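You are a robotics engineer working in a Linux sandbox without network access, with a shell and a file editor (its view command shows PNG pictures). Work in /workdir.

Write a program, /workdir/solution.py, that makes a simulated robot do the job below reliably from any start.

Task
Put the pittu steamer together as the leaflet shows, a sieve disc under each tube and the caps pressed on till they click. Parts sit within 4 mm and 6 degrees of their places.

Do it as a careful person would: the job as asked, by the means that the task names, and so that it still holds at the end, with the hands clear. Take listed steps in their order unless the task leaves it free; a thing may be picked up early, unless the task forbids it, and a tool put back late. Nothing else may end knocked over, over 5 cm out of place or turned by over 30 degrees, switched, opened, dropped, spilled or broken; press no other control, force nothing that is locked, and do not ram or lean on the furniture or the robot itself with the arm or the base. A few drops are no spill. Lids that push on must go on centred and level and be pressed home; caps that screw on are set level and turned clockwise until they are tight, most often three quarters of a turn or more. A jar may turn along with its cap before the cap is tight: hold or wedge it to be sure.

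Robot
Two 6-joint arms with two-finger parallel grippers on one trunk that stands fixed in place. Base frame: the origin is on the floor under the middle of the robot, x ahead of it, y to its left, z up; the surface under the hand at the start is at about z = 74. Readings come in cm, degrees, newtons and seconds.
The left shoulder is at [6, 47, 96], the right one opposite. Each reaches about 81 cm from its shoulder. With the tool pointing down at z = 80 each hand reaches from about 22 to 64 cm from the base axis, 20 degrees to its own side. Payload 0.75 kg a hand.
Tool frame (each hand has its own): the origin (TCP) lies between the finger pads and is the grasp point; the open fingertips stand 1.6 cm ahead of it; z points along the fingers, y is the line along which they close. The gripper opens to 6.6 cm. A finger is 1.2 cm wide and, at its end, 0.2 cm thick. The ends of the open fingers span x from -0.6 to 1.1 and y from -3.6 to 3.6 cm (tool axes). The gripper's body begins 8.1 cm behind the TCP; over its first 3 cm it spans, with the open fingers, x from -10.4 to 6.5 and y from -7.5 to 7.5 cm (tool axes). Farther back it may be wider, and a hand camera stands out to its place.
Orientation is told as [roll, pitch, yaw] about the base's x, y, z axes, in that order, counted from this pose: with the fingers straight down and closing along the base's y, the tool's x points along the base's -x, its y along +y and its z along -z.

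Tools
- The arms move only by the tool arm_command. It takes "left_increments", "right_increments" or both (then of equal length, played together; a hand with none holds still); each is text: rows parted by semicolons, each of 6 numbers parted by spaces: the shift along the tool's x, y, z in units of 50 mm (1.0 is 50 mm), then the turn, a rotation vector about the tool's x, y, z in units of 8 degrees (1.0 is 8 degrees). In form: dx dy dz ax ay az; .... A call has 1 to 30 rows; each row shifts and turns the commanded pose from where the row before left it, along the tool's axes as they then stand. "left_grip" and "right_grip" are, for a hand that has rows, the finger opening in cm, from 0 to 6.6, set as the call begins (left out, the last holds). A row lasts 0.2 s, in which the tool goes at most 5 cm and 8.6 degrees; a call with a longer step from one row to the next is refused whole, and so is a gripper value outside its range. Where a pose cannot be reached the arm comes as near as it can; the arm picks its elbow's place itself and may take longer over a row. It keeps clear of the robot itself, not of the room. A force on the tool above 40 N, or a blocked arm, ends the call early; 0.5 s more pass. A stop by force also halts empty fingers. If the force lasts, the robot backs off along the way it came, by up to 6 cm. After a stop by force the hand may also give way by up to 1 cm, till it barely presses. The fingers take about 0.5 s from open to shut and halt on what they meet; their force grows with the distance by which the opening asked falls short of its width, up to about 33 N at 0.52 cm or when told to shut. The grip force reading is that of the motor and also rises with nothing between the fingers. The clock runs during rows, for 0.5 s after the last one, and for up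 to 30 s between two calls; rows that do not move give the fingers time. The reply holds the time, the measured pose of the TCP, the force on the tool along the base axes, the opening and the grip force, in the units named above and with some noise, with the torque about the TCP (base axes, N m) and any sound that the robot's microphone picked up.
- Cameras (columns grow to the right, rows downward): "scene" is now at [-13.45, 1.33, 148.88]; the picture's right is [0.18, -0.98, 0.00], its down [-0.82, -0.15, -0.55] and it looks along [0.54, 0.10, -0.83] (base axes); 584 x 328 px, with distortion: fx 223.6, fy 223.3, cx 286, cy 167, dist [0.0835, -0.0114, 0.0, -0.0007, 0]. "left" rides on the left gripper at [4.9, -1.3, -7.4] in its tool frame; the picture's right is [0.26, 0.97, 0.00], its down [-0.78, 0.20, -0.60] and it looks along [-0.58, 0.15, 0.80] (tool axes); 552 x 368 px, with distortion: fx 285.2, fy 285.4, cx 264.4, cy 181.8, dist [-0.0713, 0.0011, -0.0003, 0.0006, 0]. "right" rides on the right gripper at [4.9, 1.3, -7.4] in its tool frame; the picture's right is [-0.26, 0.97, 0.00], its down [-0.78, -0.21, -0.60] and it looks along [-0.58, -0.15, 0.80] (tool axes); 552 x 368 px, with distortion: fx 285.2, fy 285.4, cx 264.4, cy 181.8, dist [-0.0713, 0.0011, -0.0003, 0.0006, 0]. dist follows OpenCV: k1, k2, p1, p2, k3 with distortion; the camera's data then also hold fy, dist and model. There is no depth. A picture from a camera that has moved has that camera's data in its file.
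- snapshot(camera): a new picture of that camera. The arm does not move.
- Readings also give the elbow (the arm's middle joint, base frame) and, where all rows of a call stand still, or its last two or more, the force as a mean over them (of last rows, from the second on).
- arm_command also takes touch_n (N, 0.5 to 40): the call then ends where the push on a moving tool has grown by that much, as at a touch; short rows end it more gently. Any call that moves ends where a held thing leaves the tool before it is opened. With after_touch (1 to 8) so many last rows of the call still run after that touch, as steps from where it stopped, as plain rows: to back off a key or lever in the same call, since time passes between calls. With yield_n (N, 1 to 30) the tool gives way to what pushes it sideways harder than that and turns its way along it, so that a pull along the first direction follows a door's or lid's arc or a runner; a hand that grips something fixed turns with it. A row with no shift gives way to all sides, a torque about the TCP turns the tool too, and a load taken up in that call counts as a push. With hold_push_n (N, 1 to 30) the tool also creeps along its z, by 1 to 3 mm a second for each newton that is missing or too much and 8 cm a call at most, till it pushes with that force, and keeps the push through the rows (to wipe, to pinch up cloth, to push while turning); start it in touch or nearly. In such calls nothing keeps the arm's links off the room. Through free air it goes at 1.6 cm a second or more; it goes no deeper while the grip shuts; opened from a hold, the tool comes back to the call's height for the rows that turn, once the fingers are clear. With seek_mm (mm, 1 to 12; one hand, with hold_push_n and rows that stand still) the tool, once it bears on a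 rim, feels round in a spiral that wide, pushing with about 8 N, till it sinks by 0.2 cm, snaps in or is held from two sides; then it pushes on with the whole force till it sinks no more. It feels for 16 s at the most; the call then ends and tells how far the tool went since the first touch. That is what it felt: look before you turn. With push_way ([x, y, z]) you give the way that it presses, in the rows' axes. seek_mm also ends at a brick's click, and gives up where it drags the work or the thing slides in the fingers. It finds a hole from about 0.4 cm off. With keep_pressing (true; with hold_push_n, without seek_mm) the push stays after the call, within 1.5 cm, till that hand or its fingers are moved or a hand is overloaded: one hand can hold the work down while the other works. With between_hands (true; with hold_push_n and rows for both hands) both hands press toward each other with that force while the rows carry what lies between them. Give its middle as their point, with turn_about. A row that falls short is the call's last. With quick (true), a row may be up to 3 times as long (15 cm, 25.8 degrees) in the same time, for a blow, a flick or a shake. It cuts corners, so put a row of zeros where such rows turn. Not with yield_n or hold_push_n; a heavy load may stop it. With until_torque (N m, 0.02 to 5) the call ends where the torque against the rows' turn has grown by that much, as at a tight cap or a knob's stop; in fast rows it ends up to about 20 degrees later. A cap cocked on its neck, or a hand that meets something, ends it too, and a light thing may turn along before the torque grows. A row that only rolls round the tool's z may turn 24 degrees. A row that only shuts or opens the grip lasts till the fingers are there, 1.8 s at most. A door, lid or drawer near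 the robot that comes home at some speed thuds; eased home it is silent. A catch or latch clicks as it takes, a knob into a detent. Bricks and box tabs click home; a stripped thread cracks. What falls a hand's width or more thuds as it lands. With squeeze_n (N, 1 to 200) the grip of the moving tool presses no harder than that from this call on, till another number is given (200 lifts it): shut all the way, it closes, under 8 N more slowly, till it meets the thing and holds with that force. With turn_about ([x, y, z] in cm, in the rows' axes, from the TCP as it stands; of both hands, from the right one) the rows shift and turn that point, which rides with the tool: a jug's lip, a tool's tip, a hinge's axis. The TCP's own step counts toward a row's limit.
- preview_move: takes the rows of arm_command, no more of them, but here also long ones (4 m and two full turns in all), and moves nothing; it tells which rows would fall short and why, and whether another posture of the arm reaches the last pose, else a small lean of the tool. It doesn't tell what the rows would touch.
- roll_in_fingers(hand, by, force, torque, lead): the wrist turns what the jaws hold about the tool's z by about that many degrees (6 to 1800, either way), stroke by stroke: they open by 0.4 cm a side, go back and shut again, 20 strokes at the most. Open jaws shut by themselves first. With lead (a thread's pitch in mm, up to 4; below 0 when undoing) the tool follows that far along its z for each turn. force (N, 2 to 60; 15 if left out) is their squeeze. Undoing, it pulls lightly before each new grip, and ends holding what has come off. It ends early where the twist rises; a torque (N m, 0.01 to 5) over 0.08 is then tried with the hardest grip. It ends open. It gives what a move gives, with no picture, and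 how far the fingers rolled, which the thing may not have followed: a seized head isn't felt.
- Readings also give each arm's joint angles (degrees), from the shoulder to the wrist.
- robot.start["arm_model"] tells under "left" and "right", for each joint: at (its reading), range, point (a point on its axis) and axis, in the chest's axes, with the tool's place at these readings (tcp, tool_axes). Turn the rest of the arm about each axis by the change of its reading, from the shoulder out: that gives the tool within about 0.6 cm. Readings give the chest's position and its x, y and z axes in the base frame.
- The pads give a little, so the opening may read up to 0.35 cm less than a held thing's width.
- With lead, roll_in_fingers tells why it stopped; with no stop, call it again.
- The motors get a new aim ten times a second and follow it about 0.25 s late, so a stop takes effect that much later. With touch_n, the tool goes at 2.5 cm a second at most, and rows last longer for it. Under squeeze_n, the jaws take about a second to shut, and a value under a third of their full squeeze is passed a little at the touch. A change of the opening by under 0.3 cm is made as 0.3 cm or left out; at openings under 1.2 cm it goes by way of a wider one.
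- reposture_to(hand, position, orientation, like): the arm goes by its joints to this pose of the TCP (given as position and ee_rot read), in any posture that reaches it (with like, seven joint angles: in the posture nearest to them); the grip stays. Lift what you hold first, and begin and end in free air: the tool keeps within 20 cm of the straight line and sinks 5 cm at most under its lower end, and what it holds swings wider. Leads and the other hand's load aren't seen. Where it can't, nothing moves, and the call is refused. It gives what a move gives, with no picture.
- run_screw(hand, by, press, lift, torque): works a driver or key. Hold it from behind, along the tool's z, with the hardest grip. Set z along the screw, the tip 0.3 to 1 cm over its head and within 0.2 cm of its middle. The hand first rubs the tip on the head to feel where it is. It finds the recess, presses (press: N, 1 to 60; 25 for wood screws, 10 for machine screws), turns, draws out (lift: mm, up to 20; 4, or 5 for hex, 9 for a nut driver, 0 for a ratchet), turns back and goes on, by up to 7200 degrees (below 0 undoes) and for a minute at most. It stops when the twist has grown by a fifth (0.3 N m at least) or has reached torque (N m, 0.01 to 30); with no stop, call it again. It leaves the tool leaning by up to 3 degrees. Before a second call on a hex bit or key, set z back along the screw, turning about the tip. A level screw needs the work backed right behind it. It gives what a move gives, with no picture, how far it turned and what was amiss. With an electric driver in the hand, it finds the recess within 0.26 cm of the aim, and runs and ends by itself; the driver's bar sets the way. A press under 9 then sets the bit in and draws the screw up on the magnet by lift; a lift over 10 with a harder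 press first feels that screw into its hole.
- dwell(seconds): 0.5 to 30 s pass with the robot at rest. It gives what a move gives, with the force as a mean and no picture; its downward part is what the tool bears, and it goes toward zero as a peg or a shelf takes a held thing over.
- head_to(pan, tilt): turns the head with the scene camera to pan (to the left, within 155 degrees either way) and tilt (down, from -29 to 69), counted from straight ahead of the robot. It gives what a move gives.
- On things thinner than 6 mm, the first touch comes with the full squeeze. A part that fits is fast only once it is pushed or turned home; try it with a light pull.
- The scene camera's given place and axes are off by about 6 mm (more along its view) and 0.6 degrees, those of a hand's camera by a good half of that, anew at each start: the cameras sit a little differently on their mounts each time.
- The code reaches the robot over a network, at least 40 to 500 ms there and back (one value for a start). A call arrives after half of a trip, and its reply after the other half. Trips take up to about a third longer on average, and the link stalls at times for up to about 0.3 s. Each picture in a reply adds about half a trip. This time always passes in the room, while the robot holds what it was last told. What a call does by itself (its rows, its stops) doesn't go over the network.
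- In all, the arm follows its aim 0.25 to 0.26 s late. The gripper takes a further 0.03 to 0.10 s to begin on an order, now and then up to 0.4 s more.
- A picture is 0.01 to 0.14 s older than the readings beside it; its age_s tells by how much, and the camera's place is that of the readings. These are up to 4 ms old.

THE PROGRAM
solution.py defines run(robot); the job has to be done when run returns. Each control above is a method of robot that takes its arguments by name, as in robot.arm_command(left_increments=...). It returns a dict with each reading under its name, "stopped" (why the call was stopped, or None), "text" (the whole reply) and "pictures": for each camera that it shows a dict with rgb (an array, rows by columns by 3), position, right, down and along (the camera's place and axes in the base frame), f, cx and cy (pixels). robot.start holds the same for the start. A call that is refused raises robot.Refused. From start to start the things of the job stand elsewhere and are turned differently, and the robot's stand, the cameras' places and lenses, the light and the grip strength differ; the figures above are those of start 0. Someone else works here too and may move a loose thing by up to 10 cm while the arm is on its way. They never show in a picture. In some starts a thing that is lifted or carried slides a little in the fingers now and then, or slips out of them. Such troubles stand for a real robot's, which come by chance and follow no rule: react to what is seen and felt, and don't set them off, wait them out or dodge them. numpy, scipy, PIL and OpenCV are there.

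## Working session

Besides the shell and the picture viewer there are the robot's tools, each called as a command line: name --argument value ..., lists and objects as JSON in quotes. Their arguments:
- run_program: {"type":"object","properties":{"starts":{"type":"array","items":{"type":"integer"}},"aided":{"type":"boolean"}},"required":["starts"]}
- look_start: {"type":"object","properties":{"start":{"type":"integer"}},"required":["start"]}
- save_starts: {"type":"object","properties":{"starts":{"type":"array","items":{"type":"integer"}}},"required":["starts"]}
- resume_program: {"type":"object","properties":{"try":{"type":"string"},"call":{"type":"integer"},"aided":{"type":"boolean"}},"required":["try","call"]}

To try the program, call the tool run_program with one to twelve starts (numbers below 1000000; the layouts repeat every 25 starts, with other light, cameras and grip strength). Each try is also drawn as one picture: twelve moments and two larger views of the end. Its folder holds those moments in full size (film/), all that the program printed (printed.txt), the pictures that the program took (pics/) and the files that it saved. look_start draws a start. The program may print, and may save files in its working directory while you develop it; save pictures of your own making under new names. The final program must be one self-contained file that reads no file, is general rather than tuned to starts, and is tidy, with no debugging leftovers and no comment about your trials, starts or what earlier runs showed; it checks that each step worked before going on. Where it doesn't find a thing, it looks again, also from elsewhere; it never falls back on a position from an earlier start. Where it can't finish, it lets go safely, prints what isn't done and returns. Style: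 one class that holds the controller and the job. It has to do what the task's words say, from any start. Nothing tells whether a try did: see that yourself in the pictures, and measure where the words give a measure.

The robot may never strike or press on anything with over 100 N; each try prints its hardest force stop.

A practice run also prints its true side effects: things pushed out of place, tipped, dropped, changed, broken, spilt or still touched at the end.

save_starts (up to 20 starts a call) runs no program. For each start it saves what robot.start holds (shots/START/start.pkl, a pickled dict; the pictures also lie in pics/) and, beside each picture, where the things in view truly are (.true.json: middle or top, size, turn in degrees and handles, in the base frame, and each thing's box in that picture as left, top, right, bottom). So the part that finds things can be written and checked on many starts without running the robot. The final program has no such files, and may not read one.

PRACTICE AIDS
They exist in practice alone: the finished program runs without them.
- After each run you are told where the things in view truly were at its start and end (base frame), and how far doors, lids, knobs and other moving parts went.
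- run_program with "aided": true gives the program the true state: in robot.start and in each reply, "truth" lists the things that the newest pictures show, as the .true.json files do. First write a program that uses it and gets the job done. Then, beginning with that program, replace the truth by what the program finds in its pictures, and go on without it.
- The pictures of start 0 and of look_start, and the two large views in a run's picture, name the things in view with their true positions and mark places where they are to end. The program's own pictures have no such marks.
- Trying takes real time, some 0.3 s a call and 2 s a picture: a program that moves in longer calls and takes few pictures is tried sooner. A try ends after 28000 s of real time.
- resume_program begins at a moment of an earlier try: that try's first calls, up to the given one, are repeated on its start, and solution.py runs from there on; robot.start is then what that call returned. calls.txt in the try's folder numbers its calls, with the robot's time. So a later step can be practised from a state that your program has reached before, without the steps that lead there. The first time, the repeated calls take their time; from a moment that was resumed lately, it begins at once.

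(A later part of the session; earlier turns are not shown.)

```bash
cd /workdir; cat > lib0.py <<'E'
import numpy as np, cv2, pickle, time, json
from scipy.spatial.transform import Rotation as Rot
R0=np.diag([-1.,1,-1])
def rpy(r,p,y): return Rot.from_euler('xyz',[r,p,y],degrees=True).as_matrix()@R0
class B:
    def __init__(s,robot):
        s.r=robot; s.last=robot.start; s.log=[]
        s.cmd={h:s.pose(h) for h in ('left','right')}
    def pose(s,h):
        return np.array(s.last[h+'_position'],float), rpy(*s.last[h+'_ee_rot'])
    def rows(s,a,b,step=4.,turn=7.,n=None):
        (p0,Ra),(p1,Rb)=a,b
        rv=Rot.from_matrix(Ra.T@Rb).as_rotvec()
        if n is None: n=max(1,int(np.ceil(max(np.linalg.norm(p1-p0)/step,np.degrees(np.linalg.norm(rv))/turn))))
        out=[]
        for i in range(n):
            Ri=Ra@Rot.from_rotvec(rv*i/n).as_matrix()
            out.append(np.r_[Ri.T@(p1-p0)/n/5,np.degrees(rv)/n/8])
        return out
    def txt(s,rows): return '; '.join(' '.join('%.5f'%v for v in r) for r in rows)
    def go(s,h,p,R,grip=None,step=4.,turn=7.,still=0,**kw):
        p=np.array(p,float)
        rows=s.rows(s.cmd[h],(p,R),step,turn)+[np.zeros(6)]*still
        while rows:
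            a={h+'_increments':s.txt(rows[:30])}
            if grip is not None:a[h+'_grip']=grip
            t=time.time()
            s.last=s.r.arm_command(**a,**kw); rows=rows[30:]
        s.cmd[h]=(p,R)
        q,Q=s.pose(h)
        print('go',h,p.round(2),'err',(q-p).round(2),np.degrees(Rot.from_matrix(Q@R.T).as_rotvec()).round(1),'F',s.last[h+'_ft_force'],'w',s.last[h+'_width'],'stop',s.last['stopped'],'t',s.last['t'],'pics',list(s.last.get('pictures',{})),'%.1f'%(time.time()-t))
        return s.last
    def snap(s,c,name=None):
        t=time.time()
        r=s.r.snapshot(camera=c)
        p=r['pictures'][c]
        s.log.append(dict(name=name,cam=c,pic=dict(p),read={k:v for k,v in s.last.items() if k!='pictures'},snap={k:v for k,v in r.items() if k!='pictures'}))
        if name: cv2.imwrite(name+'.png',np.ascontiguousarray(p['rgb'][...,::-1]))
        print('snap',c,name,'%.1f'%(time.time()-t))
        return p
    def save(s): pickle.dump(s.log,open('log.pkl','wb'))
E
cat lib0.py > solution.py; cat >> solution.py <<'E'
def run(robot):
    b=B(robot)
    print([a for a in dir(robot) if not a.startswith('_')])
    print(robot.start.keys())
    r=b.go('right',[30,-35,105],rpy(0,0,0))
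    print(r['text']); print(r.keys())
    b.go('left',[45,14,103],rpy(0,-25,0))
    b.snap('left','a1')
    b.go('left',[58,12,100],rpy(0,-30,-15))
    b.snap('left','a2')
    b.go('left',[63,14,100],rpy(0,-30,-15))
    b.snap('left','a3')
    b.go('left',[63,4,100],rpy(0,-30,-15))
    b.snap('left','a4')
    b.go('left',[63,4,93],rpy(0,-30,-15))
    b.snap('left','a5')
    b.go('left',[63,14,93],rpy(0,-30,-15))
    b.snap('left','a6')
    b.go('left',[45,33,95],rpy(0,0,0))
    b.snap('left','a7')
    b.go('left',[48,33,86],rpy(0,0,0))
    b.snap('left','a8')
    b.go('left',[54,33,84],rpy(0,0,0))
    r=b.snap('left','a9')
    print(b.log[-1]['snap'])
    b.snap('scene','a10')
    b.save()
E
```

```text
(no output)
```

run_program --starts '[0]' --aided true

```text
start 0: the program ran to its end; ended at 19 s after 20 calls; force stops 0; side effects: none; picture: runs/004_start0/film.png
truly, at the start (base frame, cm): steamer pot middle [42.7, 12.3, 78.4], turned 88.0 degrees; steamer lid middle [54.1, 33.3, 77.0], turned 175.0 degrees; valve weight middle [39.6, 30.1, 75.2], turned 85.0 degrees; sieve disc middle [28.7, -4.8, 75.2], turned 174.0 degrees; pittu tube middle [60.1, 12.6, 80.2], turned -156.0 degrees; sieve disc middle [58.0, -25.6, 75.2], turned -60.0 degrees; pittu tube middle [57.6, -3.3, 80.2], turned 174.0 degrees; sieve disc middle [29.3, -26.9, 75.2], turned -120.0 degrees; pittu tube middle [56.0, -15.5, 80.2], turned 51.0 degrees; tube cap middle [46.5, -4.8, 75.7], turned 79.0 degrees; tube cap middle [38.2, -7.0, 75.7], turned 86.0 degrees; tube cap middle [39.9, -16.0, 75.7], turned 33.0 degrees; brass cockerel middle [36.0, -32.9, 77.4], turned -90.0 degrees; ribbed stem middle [34.0, -40.0, 76.1], turned 90.0 degrees; five-armed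 crown middle [49.1, -41.5, 75.1], turned -90.0 degrees; bulbous stem middle [34.0, -47.0, 76.8], turned 90.0 degrees
truly, at the end (base frame, cm): steamer pot middle [42.7, 12.3, 78.4], turned 88.0 degrees; steamer lid middle [54.1, 33.3, 77.0], turned 175.0 degrees; valve weight middle [39.6, 30.1, 75.2], turned 85.0 degrees; sieve disc middle [28.7, -4.8, 75.2], turned 174.0 degrees; pittu tube middle [60.1, 12.6, 80.2], turned -156.0 degrees; sieve disc middle [58.0, -25.6, 75.2], turned -60.0 degrees; pittu tube middle [57.6, -3.3, 80.2], turned 174.0 degrees; sieve disc middle [29.3, -26.9, 75.2], turned -120.0 degrees; pittu tube middle [56.0, -15.5, 80.2], turned 51.0 degrees; tube cap middle [46.5, -4.8, 75.7], turned 79.0 degrees; tube cap middle [38.2, -7.0, 75.7], turned 86.0 degrees; tube cap middle [39.9, -16.0, 75.7], turned 33.0 degrees; brass cockerel middle [36.0, -32.9, 77.4], turned -90.0 degrees; ribbed stem middle [34.0, -40.0, 76.1], turned 90.0 degrees; bulbous stem middle [34.0, -47.0, 76.8], turned 90.0 degrees; five-armed crown middle [49.1, -41.5, 75.1], turned -90.0 degrees

snap left a7 0.8
go left [48. 33. 86.] err [-0.12  8.7  -0.02] [-1.1 -0.1 -0.2] F [-0.8, 0.2, 1.5] w 6.59 stop None t 16.6 pics [] 0.9
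snap left a8 0.7
go left [54. 33. 84.] err [-0.58  8.62 -0.51] [-1.1  0.5 -0.2] F [-6.6, 0.6, 1.1] w 6.59 stop None t 18.2 pics [] 0.9
snap left a9 0.9
{'stopped': None, 'text': 'taken', 'taken': '', 'truth': [{'name': 'steamer pot', 'centre': [42.7, 12.3, 78.4], 'size': [18.6, 18.6, 8.8], 'yaw': 88.0, 'tilt': 0, 'foot_top_z': [74.0, 82.8]}, {'name': 'steamer lid', 'centre': [54.1, 33.3, 77.0], 'size': [17.6, 17.6, 6.0], 'yaw': 175.0, 'tilt': 0, 'foot_top_z': [74.0, 80.0]}, {'name': 'valve weight', 'centre': [39.6, 30.1, 75.2], 'size': [2.2, 2.2, 2.4], 'yaw': 85.0, 'tilt': 0, 'foot_top_z': [74.0, 76.4]}, {'name': 'sieve disc', 'centre': [28.7, -4.8, 75.2], 'size': [4.7, 4.7, 2.4], 'yaw': 174.0, 'tilt': 0, 'foot_top_z': [74.0, 76.4]}, {'name': 'pittu tube', 'centre': [60.1, 12.6, 80.2], 'size': [5.3, 5.3, 12.5], 'yaw': -156.0, 'tilt': 0, 'foot_top_z': [74.0, 86.5]}, {'name': 'sieve disc', 'centre': [58.0, -25.6, 75.2], 'size': [4.7, 4.7, 2.4], 'yaw': -60.0, 'tilt': 0, 'foot_top_z': [74.0, 76.4]}, {'name': 'pittu tube', 'centre': [57.6, -3.3, 80.2], 'size': [5.3, 5.3, 12.5], 'yaw': 174.0, 'tilt': 0, 'foot_top_z': [74.0, 86.5]}, {'name': 'sieve disc', 'centre': [29.3, -26.9, 75.2], 'size': [4.7, 4.7, 2.4], 'yaw': -120.0, 'tilt': 0, 'foot_top_z': [74.0, 76.4]}, {'name': 'pittu tube', 'centre': [56.0, -15.5, 80.2], 'size': [5.3, 5.3, 12.5], 'yaw': 51.0, 'tilt': 0, 'foot_top_z': [74.0, 86.5]}, {'name': 'tube cap', 'centre': [46.5, -4.8, 75.7], 'size': [5.7, 5.7, 3.4], 'yaw': 79.0, 'tilt': 0, 'foot_top_z': [74.0, 77.4]}, {'name': 'tube cap', 'centre': [38.2, -7.0, 75.7], 'size': [5.7, 5.7, 3.4], 'yaw': 86.0, 'tilt': 0, 'foot_top_z': [74.0, 77.4]}, {'name': 'tube cap', 'centre': [39.9, -16.0, 75.7], 'size': [5.7, 5.7, 3.4], 'yaw': 33.0, 'tilt': 0, 'foot_top_z': [74.0, 77.4]}, {'name':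 'brass cockerel', 'centre': [36.0, -32.9, 77.4], 'size': [4.7, 3.0, 6.8], 'yaw': -90.0, 'tilt': 0, 'foot_top_z': [74.0, 80.8]}, {'name': 'ribbed stem', 'centre': [34.0, -40.0, 76.1], 'size': [2.7, 2.5, 4.2], 'yaw': 90.0, 'tilt': 0, 'foot_top_z': [74.0, 78.2]}, {'name': 'bulbous stem', 'centre': [34.0, -47.0, 76.8], 'size': [4.4, 4.2, 5.6], 'yaw': 90.0, 'tilt': 0, 'foot_top_z': [74.0, 79.6]}, {'name': 'five-armed crown', 'centre': [49.1, -41.5, 75.1], 'size': [15.6, 15.1, 2.2], 'yaw': -90.0, 'tilt': 0, 'foot_top_z': [74.0, 76.2]}]}
snap scene a10 0.6
```

```bash
cd /workdir/runs/004_start0; ls . pics film; cut -c1-400 printed.txt; cat calls.txt | cut -c1-200
```

```text
.:
a1.png
a10.png
a2.png
a3.png
a4.png
a5.png
a6.png
a7.png
a8.png
a9.png
calls.txt
film
film.png
log.pkl
pics
printed.txt
solution.py

film:
00_0s.png
01_0s.png
02_6s.png
03_6s.png
04_12s.png
05_12s.png
06_18s.png
07_18s.png
08_19s.png
09_19s.png
10_19s.png
11_19s.png

pics:
000_left.json
000_left.png
000_right.json
000_right.png
000_scene.json
000_scene.png
003_left.json
003_left.png
006_left.json
006_left.png
008_left.json
008_left.png
010_left.json
010_left.png
012_left.json
012_left.png
015_left.json
015_left.png
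017_left.json
017_left.png
019_left.json
019_left.png
022_left.json
022_left.png
023_scene.json
023_scene.png
['Refused', 'start']
dict_keys(['stopped', 'text', 't', 'left_position', 'left_ee_rot', 'left_ft_force', 'left_wrist_torque', 'left_width', 'left_gripper_force', 'left_joint angles', 'left_elbow', 'right_position', 'right_ee_rot', 'right_ft_force', 'right_wrist_torque', 'right_width', 'right_gripper_force', 'right_joint angles', 'right_elbow', 'chest position', 'chest axes', 'head pan, tilt', 'truth', 'pictures', 'arm
go right [ 30. -35. 105.] err [0.08 0.17 0.03] [ 0.6 -0.2 -0.1] F [3.6, 1.7, 1.9] w 6.59 stop None t 2.1 pics [] 1.5
t: 2.1
left_position: [26.82, 11.12, 106.87]
left_ee_rot: [1.1, 0.6, -0.1]
left_ft_force: [0.3, 0.5, -1.1]
left_wrist_torque: [-0.08, -0.03, -0.03]
left_width: 6.59
left_gripper_force: 0.1
left_joint angles: [59.9, 12.0, 0.0, 72.8, 0.0, 96.5, 59.7]
left_elbow: [12.09, 36.59, 124.1]
right_position: [30.08, -34.83, 105.03]
right_ee_rot: [0.6, -0.2, -0.1]
right_ft_force: [3.6, 1.7, 1.9]
right_wrist_torque: [0.01, -0.05, -0.07]
right_width: 6.59
right_gripper_force: 0.1
right_joint angles: [26.5, -17.1, 0.0, 109.9, 0.5, 86.8, 26.5]
right_elbow: [3.2, -48.4, 126.41]
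right joints allow a turn about the tool's z of: [150.0, -200.0]
chest position: [0.01, -0.01, 95.99]
chest axes: [[1.0, 0.0, 0.0], [0.0, 1.0, 0.0], [0.0, 0.0, 1.0]]
head pan, tilt: [10.4, 56.5]
dict_keys(['stopped', 'text', 't', 'left_position', 'left_ee_rot', 'left_ft_force', 'left_wrist_torque', 'left_width', 'left_gripper_force', 'left_joint angles', 'left_elbow', 'right_position', 'right_ee_rot', 'right_ft_force', 'right_wrist_torque', 'right_width', 'right_gripper_force', 'right_joint angles', 'right_elbow', "right joints allow a turn about the tool's z of", 'chest position', 'chest
go left [ 45.  14. 103.] err [-0.3   0.03  0.35] [-0.5  0.6  0.1] F [-1.8, 1.2, 0.9] w 6.59 stop None t 3.9 pics [] 1.2
snap left a1 0.8
go left [ 58.  12. 100.] err [-0.38  0.05 -0.35] [-0.   0.8  0.3] F [-8.5, 6.7, -3.0] w 6.59 stop None t 5.9 pics [] 0.8
snap left a2 0.8
go left [ 63.  14. 100.] err [-0.04  0.02 -0.42] [-0.1  0.9  0.4] F [-9.2, 5.8, -2.9] w 6.59 stop None t 7.4 pics [] 0.9
snap left a3 0.7
go left [ 63.   4. 100.] err [ 0.06  9.36 -0.13] [-0.7  0.5  0.5] F [-3.5, 1.7, 0.5] w 6.59 stop None t 8.7 pics [] 0.7
snap left a4 0.6
go left [63.  4. 93.] err [-0.03  9.36 -1.8 ] [0.5 1.8 0.2] F [13.2, -7.2, 0.3] w 6.59 stop None t 10.4 pics [] 1.1
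snap left a5 0.7
go left [63. 14. 93.] err [-0.16  9.09 -1.52] [-0.   1.7  0.4] F [8.3, -3.2, -0.2] w 6.59 stop None t 12.2 pics [] 1.0
snap left a6 0.8
go left [45. 33. 95.] err [ 0.18  8.89 -0.72] [-1.   0.5  0. ] F [6.5, -0.4, -0.4] w 6.59 stop None t 14.7 pics [] 1.6
snap left a7 0.8
go left [48. 33. 86.] err [-0.12  8.7  -0.02] [-1.1 -0.1 -0.2] F [-0.8, 0.2, 1.5] w 6.59 stop None t 16.6 pics [] 0.9
snap left a8 0.7
go left [54. 33. 84.] err [-0.58  8.62 -0.51] [-1.1  0.5 -0.2] F [-6.6, 0.6, 1.1] w 6.59 stop None t 18.2 pics [] 0.9
snap left a9 0.9
{'stopped': None, 'text': 'taken', 'taken': '', 'truth': [{'name': 'steamer pot', 'centre': [42.7, 12.3, 78.4], 'size': [18.6, 18.6, 8.8], 'yaw': 88.0, 'tilt': 0, 'foot_top_z': [74.0, 82.8]}, {'name': 'steamer lid', 'centre': [54.1, 33.3, 77.0], 'size': [17.6, 17.6, 6.0], 'yaw': 175.0, 'tilt': 0, 'foot_top_z': [74.0, 80.0]}, {'name': 'valve weight', 'centre': [39.6, 30.1, 75.2], 'size': [2.2, 2.2,
snap scene a10 0.6
1 2.1 s arm_command
2 3.9 s arm_command
3 4.2 s snapshot
4 5.9 s arm_command
5 6.1 s snapshot
6 7.4 s arm_command
7 7.7 s snapshot
8 8.7 s arm_command
9 9.0 s snapshot
10 10.4 s arm_command
11 10.7 s snapshot
12 12.2 s arm_command
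13 12.4 s snapshot
14 14.7 s arm_command
15 15.1 s snapshot
16 16.6 s arm_command
17 16.9 s snapshot
18 18.2 s arm_command
19 18.5 s snapshot
20 18.9 s snapshot
```

View /workdir/runs/004_start0/film.png

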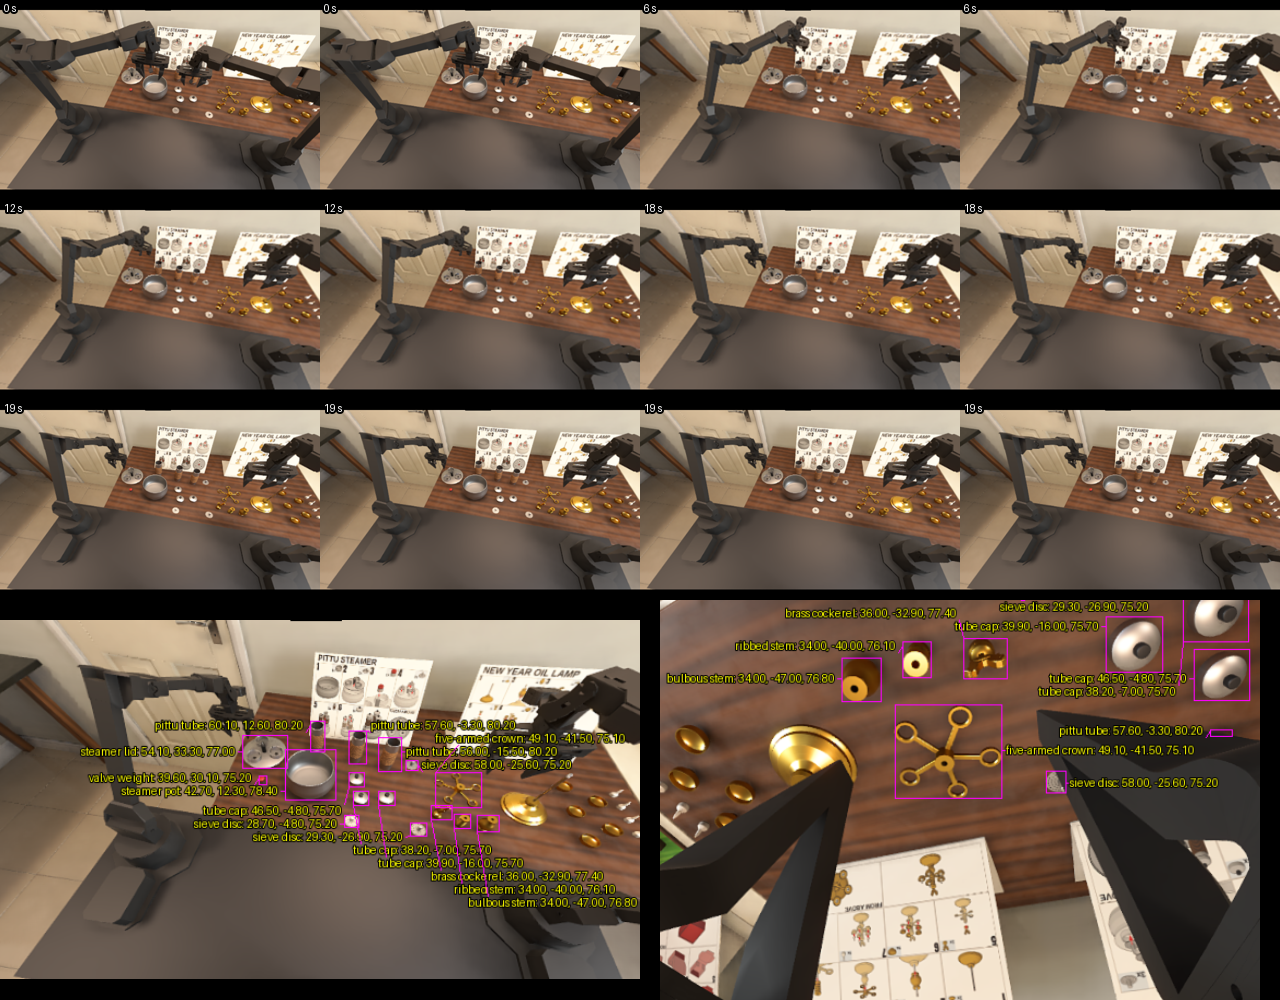

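```bash
cd /workdir/runs/004_start0; python3 -c "
import cv2,numpy as np
ims=[cv2.imread(f'a{i}.png')[::-1,::-1] for i in (1,2,3,5)]
ims=[cv2.resize(i,None,fx=1.7,fy=1.7,interpolation=cv2.INTER_CUBIC) for i in ims]
cv2.imwrite('/workdir/tmp/v.png',np.vstack([np.hstack(ims[:2]),np.hstack(ims[2:])]))
ims=[cv2.imread(f'a{i}.png')[::-1,::-1] for i in (6,7,8,9)]
ims=[cv2.resize(i,None,fx=1.7,fy=1.7,interpolation=cv2.INTER_CUBIC) for i in ims]
cv2.imwrite('/workdir/tmp/v2.png',np.vstack([np.hstack(ims[:2]),np.hstack(ims[2:])]))
import pickle
L=pickle.load(open('log.pkl','rb'))
print(L[3]['read']['text'])
"
```

```text
t: 8.7
left_position: [63.06, 13.36, 99.87]
left_ee_rot: [-0.9, -29.7, -14.1]
left_ft_force: [-3.5, 1.7, 0.5]
left_wrist_torque: [-0.08, 0.02, 0.02]
left_width: 6.59
left_gripper_force: 0.0
left_joint angles: [33.1, 56.7, 0.0, 14.3, -8.5, 80.5, 17.9]
left_elbow: [29.8, 31.5, 107.49]
left hand out of reach, approached as far as the arm can: row 1 (row 1: the arm is stretched; short by 2.6 cm and 0.0 degrees)
right_position: [29.98, -34.9, 104.96]
right_ee_rot: [0.6, -0.1, 0.0]
right_ft_force: [2.5, 2.2, 1.0]
right_wrist_torque: [-0.05, -0.03, -0.04]
right_width: 6.59
right_gripper_force: 0.0
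right_joint angles: [26.4, -17.3, 0.0, 110.1, 0.5, 86.9, 26.3]
right_elbow: [3.09, -48.4, 126.41]
left joints allow a turn about the tool's z of: [190.0, -150.0]
chest position: [0.01, -0.01, 95.99]
chest axes: [[1.0, 0.0, 0.0], [0.0, 1.0, 0.0], [0.0, 0.0, 1.0]]
head pan, tilt: [10.4, 56.5]
```

View /workdir/tmp/v.png

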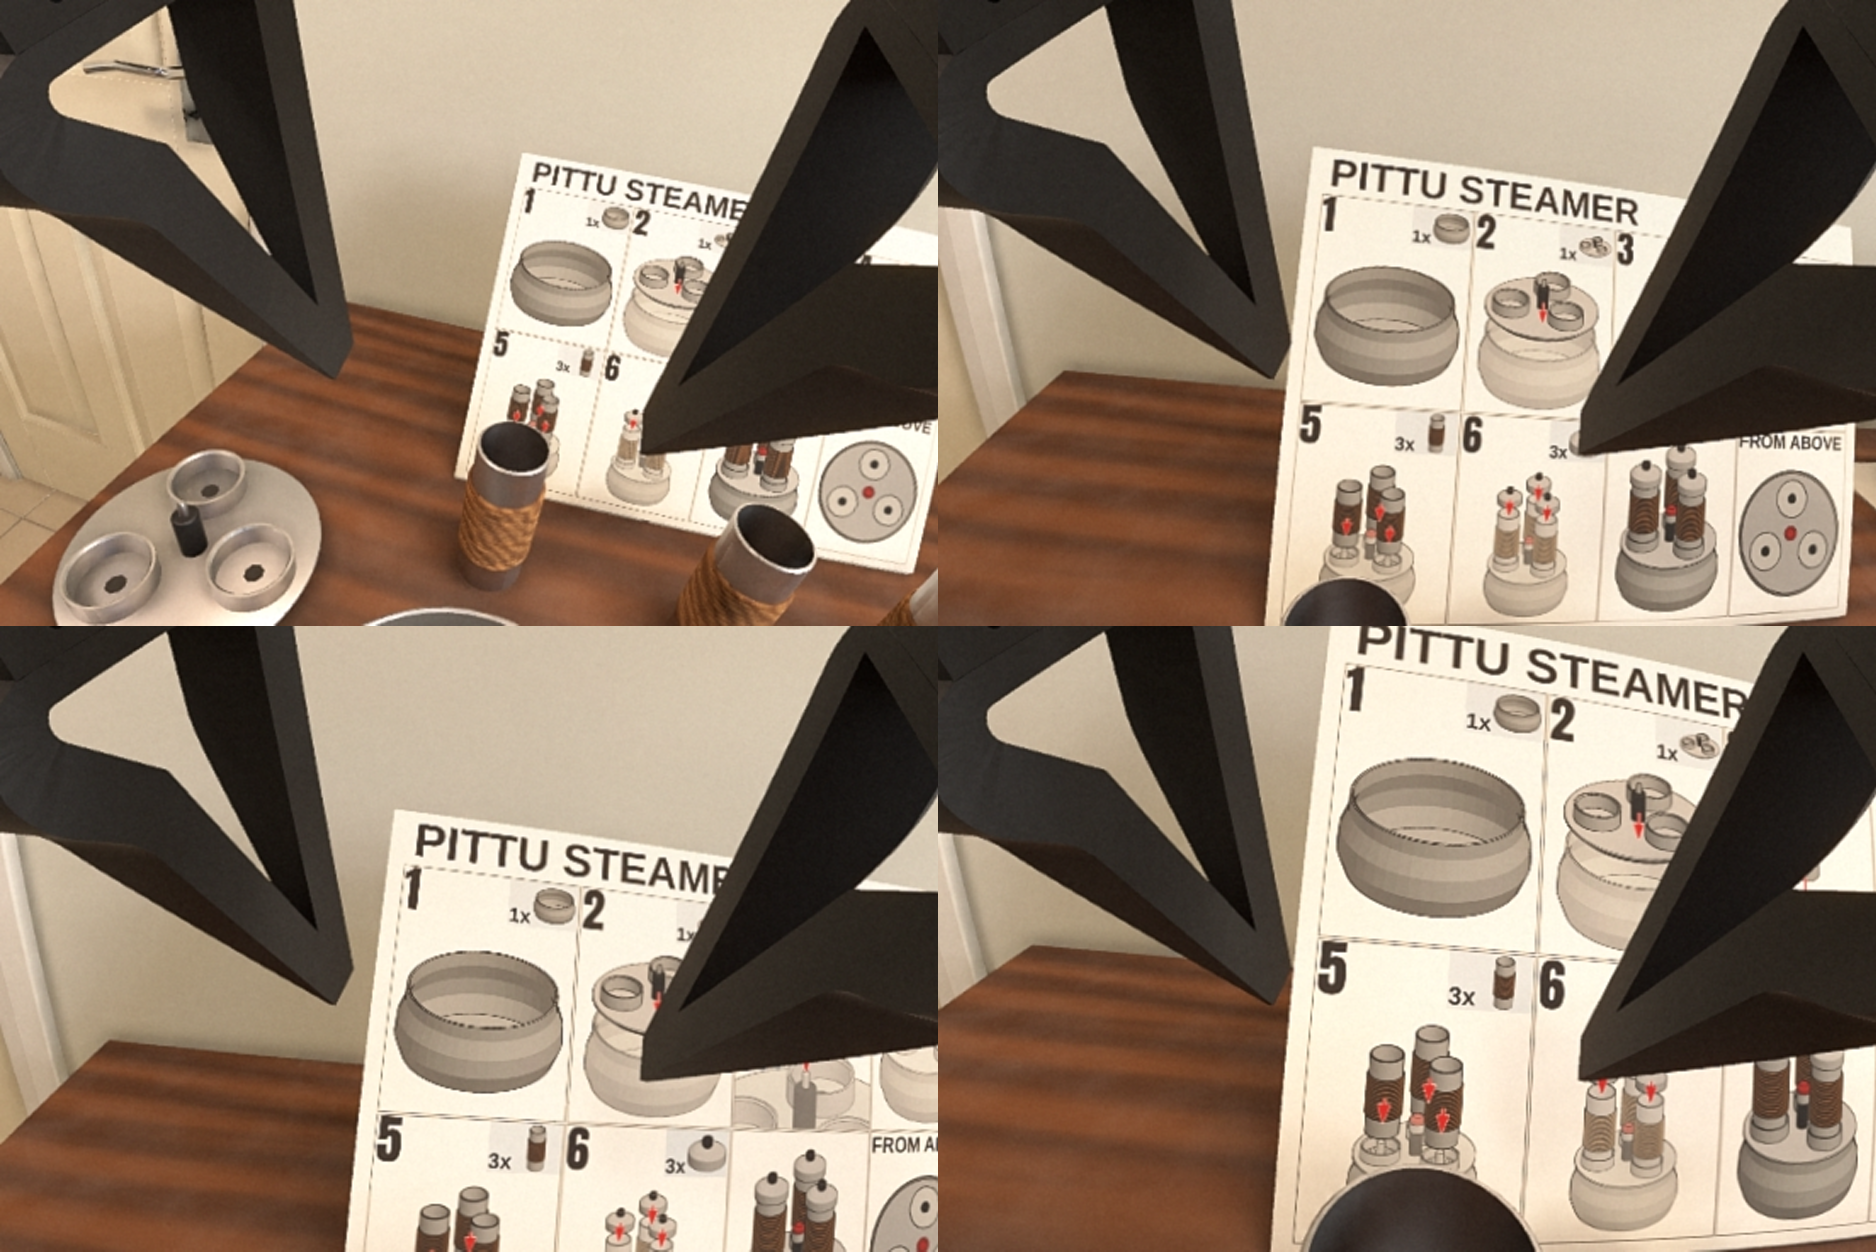

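View /workdir/tmp/v2.png

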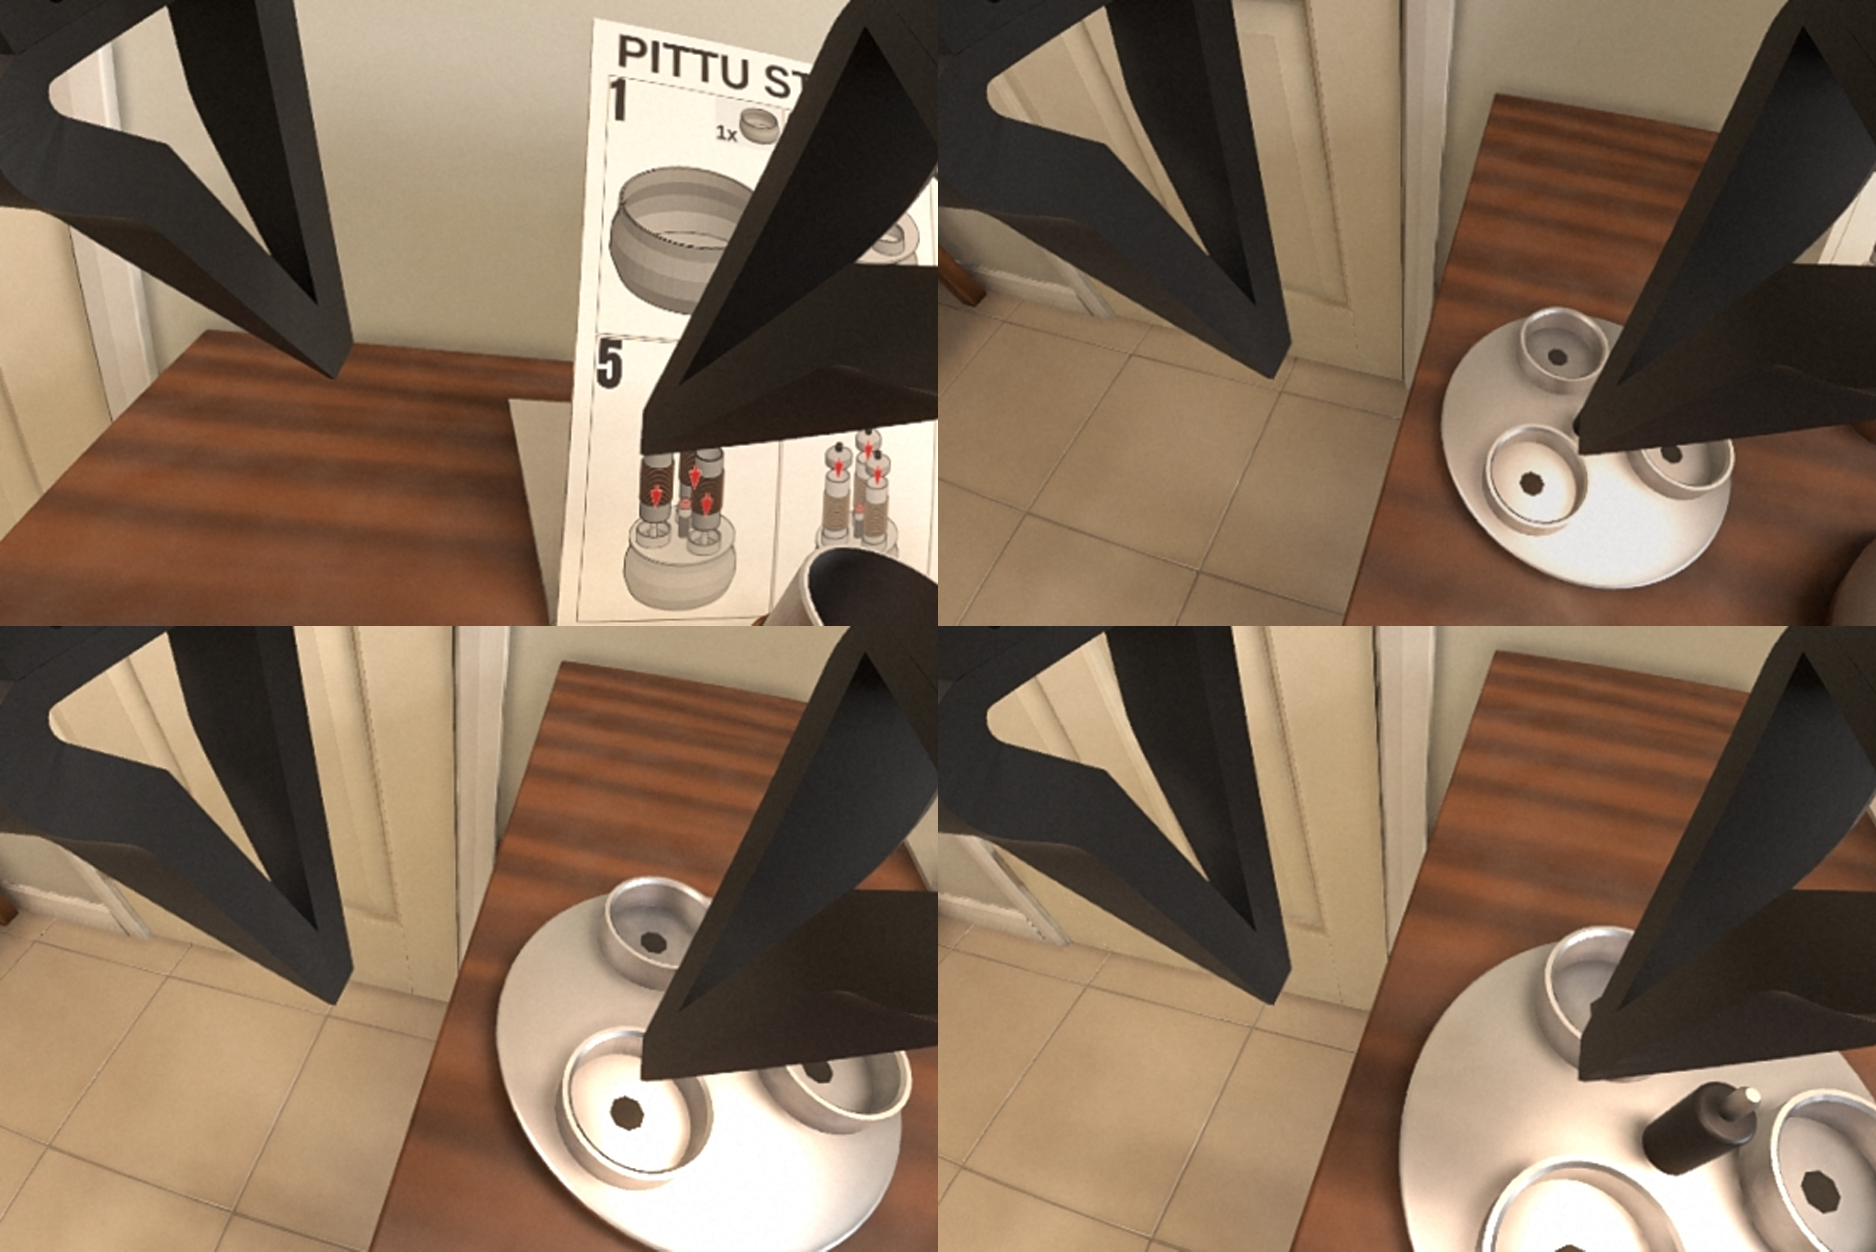

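```bash
cd /workdir; cat > kin.py <<'E'
import numpy as np,pickle
from scipy.spatial.transform import Rotation as Rot
s=pickle.load(open('shots/0/start.pkl','rb'))
for h in ('left','right'):
    m=s['arm_model'][h]
    P=np.array(m['point']);A=np.array(m['axis']);q=np.array(m['at'])
    T=np.array(m['tcp']);R=np.array(m['tool_axes']).T
    # unwind to zero
    for j in range(6,-1,-1):
        if j==2: continue
        r=Rot.from_rotvec(-np.radians(q[j])*A[j]/np.linalg.norm(A[j])).as_matrix()
        for k in range(j+1,7):
            P[k]=P[j]+r@(P[k]-P[j]);A[k]=r@A[k]
        T=P[j]+r@(T-P[j]);R=r@R
    print(h);print(P.round(2));print(A.round(3));print(T.round(2));print(R.round(3))
E
python3 kin.py; python3 - <<'E'
import json,numpy as np
for s in range(25):
    T={}
    for k in (s,s+25):
      for c in ('scene','left','right'):
        try: d=json.load(open(f'/workdir/shots/{k}/pics/000_{c}.true.json'))
        except Exception as e: continue
        for t in d['things']:
            if t['name'] in ('steamer pot','steamer lid','valve weight','sieve disc','pittu tube','tube cap'):
                c=np.array(t['centre'][:2])
                if not any(n==t['name'] and np.hypot(*(c-np.array(p)))<1 for n,p in T): T[(t['name'],tuple(c))]=t
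    o=''
    for (n,c) in sorted(T):
        o+=' %s %.0f/%.0f'%(n.split()[1][:3],np.hypot(c[0]-6,c[1]-47),np.hypot(c[0]-6,c[1]+47))
    print(s,o)
E
```

```text
left
[[ 6.   47.   -4.8 ]
 [ 6.   47.    0.  ]
 [ 6.   47.    0.  ]
 [11.96 47.   30.  ]
 [11.95 47.   50.  ]
 [11.95 47.01 60.  ]
 [11.96 47.   70.47]]
[[ 0.  0. -1.]
 [ 0.  1.  0.]
 [ 0.  0.  0.]
 [ 0.  1.  0.]
 [-0. -0. -1.]
 [ 0.  1. -0.]
 [ 0. -0. -1.]]
[11.94 47.   79.97]
[[ 1.     0.001 -0.001]
 [-0.001  1.     0.   ]
 [ 0.001  0.     1.   ]]
right
[[  6.   -47.    -4.81]
 [  6.   -47.     0.  ]
 [  6.   -47.     0.  ]
 [ 11.96 -47.    30.  ]
 [ 11.96 -47.    50.  ]
 [ 11.96 -47.01  60.  ]
 [ 11.96 -47.    70.48]]
[[ 0.  0.  1.]
 [-0.  1.  0.]
 [ 0.  0.  0.]
 [-0.  1.  0.]
 [ 0.  0.  1.]
 [-0.  1.  0.]
 [-0. -0.  1.]]
[ 11.95 -47.    79.98]
[[ 1.    -0.001 -0.001]
 [ 0.001  1.    -0.   ]
 [ 0.001  0.     1.   ]]
0  tub 80/59 tub 72/68 tub 64/80 dis 57/48 dis 77/31 dis 89/56 lid 50/94 pot 51/70 cap 63/51 cap 72/46 cap 66/58 wei 38/84
1  tub 86/58 tub 75/76 tub 88/69 dis 41/63 dis 65/62 dis 76/66 lid 55/99 pot 54/75 cap 74/42 cap 59/55 cap 69/81 wei 37/76
2  tub 74/69 tub 84/63 tub 98/70 dis 73/35 dis 68/43 dis 62/53 lid 48/94 pot 53/69 cap 56/45 cap 78/45 cap 73/57 wei 46/57
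3  tub 79/64 tub 64/87 tub 94/66 dis 36/68 dis 60/46 dis 81/54 lid 49/96 pot 52/73 cap 70/34 cap 65/60 cap 69/76 wei 31/85
4  tub 86/56 tub 80/72 tub 102/68 dis 60/50 dis 83/38 dis 92/69 lid 55/94 pot 61/68 cap 70/39 cap 92/47 cap 77/55 wei 52/56
5  tub 42/63 tub 52/69 tub 84/65 dis 61/50 dis 66/69 dis 57/89 lid 42/104 pot 43/83 cap 61/62 cap 71/56 cap 73/65 wei 25/87
6  tub 55/47 tub 85/46 tub 68/76 dis 41/65 dis 75/35 dis 61/53 lid 43/93 pot 53/68 cap 71/49 cap 76/57 cap 78/67 wei 36/73
7  tub 69/74 tub 82/63 tub 96/71 dis 51/52 dis 69/42 dis 77/44 lid 47/89 pot 53/67 cap 62/49 cap 71/56 cap 86/50 wei 61/84
8  tub 63/83 tub 74/72 tub 85/67 dis 52/51 dis 78/33 dis 66/49 lid 42/87 pot 53/68 cap 65/41 cap 71/59 cap 82/55 wei 45/58
9  tub 68/50 tub 85/61 tub 74/78 dis 51/54 dis 82/32 dis 75/59 lid 51/87 pot 57/64 cap 71/39 cap 84/40 cap 87/48 wei 65/75
10  tub 68/66 tub 75/71 tub 69/79 dis 67/39 dis 59/60 dis 80/63 lid 50/105 pot 44/77 cap 48/57 cap 72/52 cap 60/90 wei 36/90
11  tub 75/58 tub 85/62 tub 95/59 dis 44/58 dis 91/51 dis 71/74 lid 45/87 pot 58/67 cap 72/37 cap 71/48 cap 83/42 wei 40/70
12  tub 74/64 tub 90/55 tub 70/78 dis 51/54 dis 66/42 dis 70/47 lid 39/89 pot 54/70 cap 62/54 cap 79/43 cap 82/57 wei 40/66
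13  tub 100/62 tub 91/67 tub 84/75 dis 67/42 dis 75/41 dis 84/58 lid 64/85 pot 65/58 cap 90/39 cap 78/49 cap 93/53 wei 43/60
14  tub 64/79 tub 70/74 tub 85/70 dis 54/50 dis 45/63 dis 54/57 lid 44/104 pot 39/79 cap 64/67 cap 55/83 cap 75/62 wei 25/101
15  tub 74/58 tub 62/81 tub 77/67 dis 68/55 dis 86/52 dis 70/78 lid 48/91 pot 53/68 cap 45/59 cap 69/41 cap 82/42 wei 34/70
16  tub 68/59 tub 68/75 tub 88/64 dis 64/38 dis 63/50 dis 77/45 lid 46/93 pot 51/68 cap 81/53 cap 74/67 cap 61/84 wei 29/81
17  tub 54/61 tub 71/61 tub 84/65 dis 65/39 dis 54/52 dis 41/66 lid 41/100 pot 49/79 cap 74/48 cap 60/68 cap 72/74 wei 29/84
18  tub 76/57 tub 89/59 tub 70/76 dis 58/49 dis 69/42 dis 59/82 lid 46/90 pot 53/67 cap 63/53 cap 81/46 cap 83/64 wei 34/70
19  tub 81/54 tub 76/76 tub 85/71 dis 45/62 dis 60/47 dis 61/57 lid 52/98 pot 54/74 cap 68/40 cap 66/65 cap 75/60 wei 39/89
20  tub 68/48 tub 73/55 tub 53/91 dis 45/59 dis 57/47 dis 58/60 lid 41/106 pot 36/80 cap 49/65 cap 56/70 cap 65/67 wei 29/96
21  tub 74/60 tub 62/82 tub 78/67 dis 78/34 dis 68/42 dis 70/72 lid 33/85 pot 53/68 cap 55/49 cap 63/55 cap 86/46 wei 49/58
22  tub 88/58 tub 76/69 tub 66/86 dis 49/56 dis 74/40 dis 61/58 lid 45/94 pot 53/76 cap 69/49 cap 80/52 cap 73/78 wei 38/77
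23  tub 60/46 tub 86/55 tub 70/81 dis 68/62 dis 74/58 dis 70/71 lid 52/98 pot 54/75 cap 65/53 cap 79/71 cap 89/70 wei 34/72
24  tub 63/78 tub 90/61 tub 82/69 dis 64/43 dis 88/51 dis 79/56 lid 40/89 pot 53/68 cap 73/34 cap 78/46 cap 72/61 wei 44/59
```

```bash
cd /workdir; cat >> lib0.py <<'E'
SH={'left':np.array([6,47,96.]),'right':np.array([6,-47,96.])}
def Rz(a): c,s=np.cos(a),np.sin(a); return np.array([[c,-s,0],[s,c,0],[0,0,1]])
def Ry(a): c,s=np.cos(a),np.sin(a); return np.array([[c,0,s],[0,1,0],[-s,0,c]])
def tool(az,tilt,spin=0):
    return Rz(np.radians(az))@Ry(-np.radians(tilt))@R0@Rz(np.radians(spin))
def azim(h,p): return np.degrees(np.arctan2(p[1]-SH[h][1],p[0]-SH[h][0]))
def fk(h,q):
    g=-1 if h=='left' else 1
    q=np.radians(q)
    R=Rz(g*q[0])@Ry(q[1]); p=SH[h]+R@[5.96,0,30]
    R=R@Ry(q[3]); p=p+R@[0,0,30]
    R=R@Rz(g*q[4])@Ry(q[5])@Rz(g*q[6])
    return p+R@[0,0,19.97],R
def ik(h,p,R):
    g=-1 if h=='left' else 1
    w=np.asarray(p)-19.97*R[:,2]-SH[h]
    a=np.arctan2(w[1],w[0]); r=np.hypot(w[0],w[1]); d=np.hypot(r,w[2]); L=np.hypot(5.96,30); o=np.arctan2(5.96,30)
    c=(d*d-L*L-900)/(60*L)
    if abs(c)>=1: return None
    e=np.arccos(c); q2=np.arctan2(r,w[2])-np.arctan2(30*np.sin(e),L+30*np.cos(e))-o; q4=e+o
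    M=(Rz(a)@Ry(q2+q4)).T@R
    q6=np.arccos(np.clip(M[2,2],-1,1)); q5=np.arctan2(M[1,2],M[0,2]); q7=np.arctan2(M[2,1],-M[2,0])
    return np.degrees([g*a,q2,0,q4,g*q5,q6,g*q7])
def ok(h,p,R):
    q=ik(h,p,R)
    return q is not None and q[1]<69 and q[3]>20 and q[5]<124 and abs(q[6])<172 and abs(q[4])<100
E
cat lib0.py > solution.py; cat >> solution.py <<'E'
def run(robot):
    b=B(robot)
    def v(h,p,az,tilt,name,spin=0):
        R=tool(az,tilt,spin)
        if not ok(h,p,R): print('unreach',name,ik(h,p,R)); return
        b.go(h,p,R,still=1); b.snap(h,name)
    b.go('left',[35,35,105],tool(0,0))
    v('right',[58,-10,103],30,35,'l1')
    v('right',[62,-6,100],20,45,'l2')
    v('right',[62,-12,100],10,45,'l3')
    v('right',[45,-16,98],20,0,'p0')
    v('right',[40,-16,84],20,0,'cap1')
    v('right',[40,-16,80],30,10,'cap2')
    v('right',[38,-17,80],30,25,'cap3')
    v('right',[38,-17,90],30,10,'x1')
    v('right',[30,-27,90],30,0,'disc0')
    v('right',[30,-27,80],30,0,'disc1')
    v('right',[29,-27,79],30,20,'disc2')
    v('right',[33,-26,82],30,-15,'disc3')
    v('right',[45,-22,97],30,10,'tube0')
    v('right',[51,-18,90],30,20,'tube1')
    v('right',[56,-15.5,91],30,10,'tube2')
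    b.go('right',[30,-35,105],tool(0,0))
    v('left',[54,33,92],-15,0,'lid1')
    v('left',[54,33,86],-15,0,'lid2')
    v('left',[50,34,85],-15,20,'lid3')
    v('left',[50,34,90],-60,0,'lid4')
    v('left',[40,30,88],-15,0,'val0')
    v('left',[40,30,79],-15,0,'val1')
    v('left',[39,30,78],-15,25,'val2')
    v('left',[39,30,95],-15,0,'x2')
    v('left',[43,12,100],-40,0,'pot1')
    v('left',[36,20,92],-40,10,'pot2')
    v('left',[30,28,84],-50,25,'pot3')
    b.go('left',[30,28,105],tool(-40,0))
    b.go('left',[35,10,108],tool(0,0))
    v('right',[35,-8,108],90,50,'hand1')
    v('right',[35,-5,106],90,60,'hand2')
    b.go('left',[35,10,108],tool(-80,0))
    b.snap('right','hand3')
    b.snap('scene','sc')
    b.save()
E
```

```text
(no output)
```

run_program --starts '[0]' --aided true

```text
start 0: the program ran to its end; ended at 77 s after 63 calls; force stops 0; side effects: none; picture: runs/005_start0/film.png
truly, at the start (base frame, cm): steamer pot middle [42.7, 12.3, 78.4], turned 88.0 degrees; steamer lid middle [54.1, 33.3, 77.0], turned 175.0 degrees; valve weight middle [39.6, 30.1, 75.2], turned 85.0 degrees; sieve disc middle [28.7, -4.8, 75.2], turned 174.0 degrees; pittu tube middle [60.1, 12.6, 80.2], turned -156.0 degrees; sieve disc middle [58.0, -25.6, 75.2], turned -60.0 degrees; pittu tube middle [57.6, -3.3, 80.2], turned 174.0 degrees; sieve disc middle [29.3, -26.9, 75.2], turned -120.0 degrees; pittu tube middle [56.0, -15.5, 80.2], turned 51.0 degrees; tube cap middle [46.5, -4.8, 75.7], turned 79.0 degrees; tube cap middle [38.2, -7.0, 75.7], turned 86.0 degrees; tube cap middle [39.9, -16.0, 75.7], turned 33.0 degrees; brass cockerel middle [36.0, -32.9, 77.4], turned -90.0 degrees; ribbed stem middle [34.0, -40.0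, 76.1], turned 90.0 degrees; five-armed crown middle [49.1, -41.5, 75.1], turned -90.0 degrees; bulbous stem middle [34.0, -47.0, 76.8], turned 90.0 degrees
truly, at the end (base frame, cm): steamer pot middle [42.7, 12.3, 78.4], turned 88.0 degrees; steamer lid middle [54.1, 33.3, 77.0], turned 175.0 degrees; valve weight middle [39.6, 30.1, 75.2], turned 85.0 degrees; sieve disc middle [28.7, -4.8, 75.2], turned 174.0 degrees; pittu tube middle [60.1, 12.6, 80.2], turned -156.0 degrees; sieve disc middle [58.0, -25.6, 75.2], turned -60.0 degrees; pittu tube middle [57.6, -3.3, 80.2], turned 174.0 degrees; sieve disc middle [37.3, -24.3, 75.2], turned -126.0 degrees; pittu tube middle [56.0, -15.5, 80.2], turned 51.0 degrees; tube cap middle [46.5, -4.8, 75.7], turned 79.0 degrees; tube cap middle [38.2, -7.0, 75.7], turned 86.0 degrees; tube cap middle [39.9, -16.0, 75.7], turned 33.0 degrees; brass cockerel middle [36.0, -32.9, 77.4], turned -90.0 degrees
 0.8
snap right tube1 0.5
go right [ 56.  -15.5  91. ] err [-0.26  0.08 -0.05] [ 0.1  0.4 -0.2] F [-9.3, -5.1, -1.7] w 6.59 stop None t 34.1 pics [] 0.6
snap right tube2 0.5
go right [ 30. -35. 105.] err [ 0.11  0.13 -0.02] [ 0.7 -0.2  0.8] F [3.4, 0.7, 2.4] w 6.59 stop None t 37.0 pics [] 1.0
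go left [54. 33. 92.] err [-0.4  -0.44 -0.2 ] [-0.8  0.5 -0.1] F [-7.6, 1.4, -1.1] w 6.59 stop None t 39.2 pics [] 1.0
snap left lid1 0.6
go left [54. 33. 86.] err [ 0.04 -0.54  0.22] [-0.9  0.1  0.1] F [1.1, -0.7, 2.0] w 6.59 stop None t 40.9 pics [] 0.6
snap left lid2 0.6
go left [50. 34. 85.] err [ 0.01 -0.08 -0.73] [-0.4  1.2  0.1] F [6.4, -2.4, -1.3] w 6.59 stop None t 42.9 pics [] 0.7
snap left lid3 0.8
go left [50. 34. 90.] err [-0.28  0.11 -0.23] [-0.8  0.8  0.7] F [-7.0, 2.8, 0.2] w 6.59 stop None t 45.9 pics [] 1.1
snap left lid4 0.7
go left [40. 30. 88.] err [ 0.11 -0.11 -0.45] [-0.4  0.8  0. ] F [5.9, -1.4, -1.3] w 6.59 stop None t 48.6 pics [] 1.0
snap left val0 0.8
go left [40. 30. 79.] err [ 0.29 -0.23  0.42] [-0.8 -0.3  0.2] F [1.7, 0.1, 0.9] w 6.59 stop None t 50.6 pics [] 0.7
snap left val1 0.6
go left [39. 30. 78.] err [ 0.12 -0.16 -0.29] [-0.5  0.5  0.5] F [3.8, -1.8, -2.5] w 6.59 stop None t 53.0 pics [] 0.8
snap left val2 0.6
go left [39. 30. 95.] err [-0.51 -0.19 -0.8 ] [-0.1  1.3 -0.2] F [-1.8, -0.5, -3.2] w 6.59 stop None t 55.7 pics [] 1.2
snap left x2 0.8
go left [ 43.  12. 100.] err [-0.11  0.13 -0.09] [-0.3  0.8  0.4] F [-6.5, 6.3, -2.4] w 6.59 stop None t 58.1 pics [] 1.1
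snap left pot1 0.7
go left [36. 20. 92.] err [-0.01 -0.23 -0.25] [ 0.1  0.7 -0.2] F [5.0, -4.8, -0.6] w 6.59 stop None t 60.3 pics [] 0.7
snap left pot2 0.7
go left [30. 28. 84.] err [-0.04 -0.4  -0.01] [-0.5  0.4 -0.1] F [3.2, -3.8, -1.2] w 6.59 stop None t 62.4 pics [] 0.7
snap left pot3 1.0
go left [ 30.  28. 105.] err [-0.15  0.36 -0.37] [-0.5  0.2 -0.1] F [-1.7, 3.2, -2.8] w 6.59 stop None t 64.7 pics [] 1.1
go left [ 35.  10. 108.] err [-0.05  0.38  0.05] [ 0.1  0.1 -0.3] F [-4.7, 7.2, -3.6] w 6.59 stop None t 66.9 pics [] 1.1
go right [ 35.  -8. 108.] err [-0.04 -0.45 -0.07] [-0.3  0.2 -0.5] F [-4.0, -2.3, -1.4] w 6.59 stop None t 70.9 pics [] 1.6
snap right hand1 1.7
go right [ 35.  -5. 106.] err [ 0.25 -0.23  0.64] [ 0.4 -0.3 -0.2] F [1.5, 0.2, 3.2] w 6.59 stop None t 72.6 pics [] 0.8
snap right hand2 0.7
go left [ 35.  10. 108.] err [ 0.06  0.15 -0.03] [0.2 0.2 0.6] F [-3.1, 5.1, -1.9] w 6.59 stop None t 76.2 pics [] 1.3
snap right hand3 0.9
snap scene sc 0.6
```

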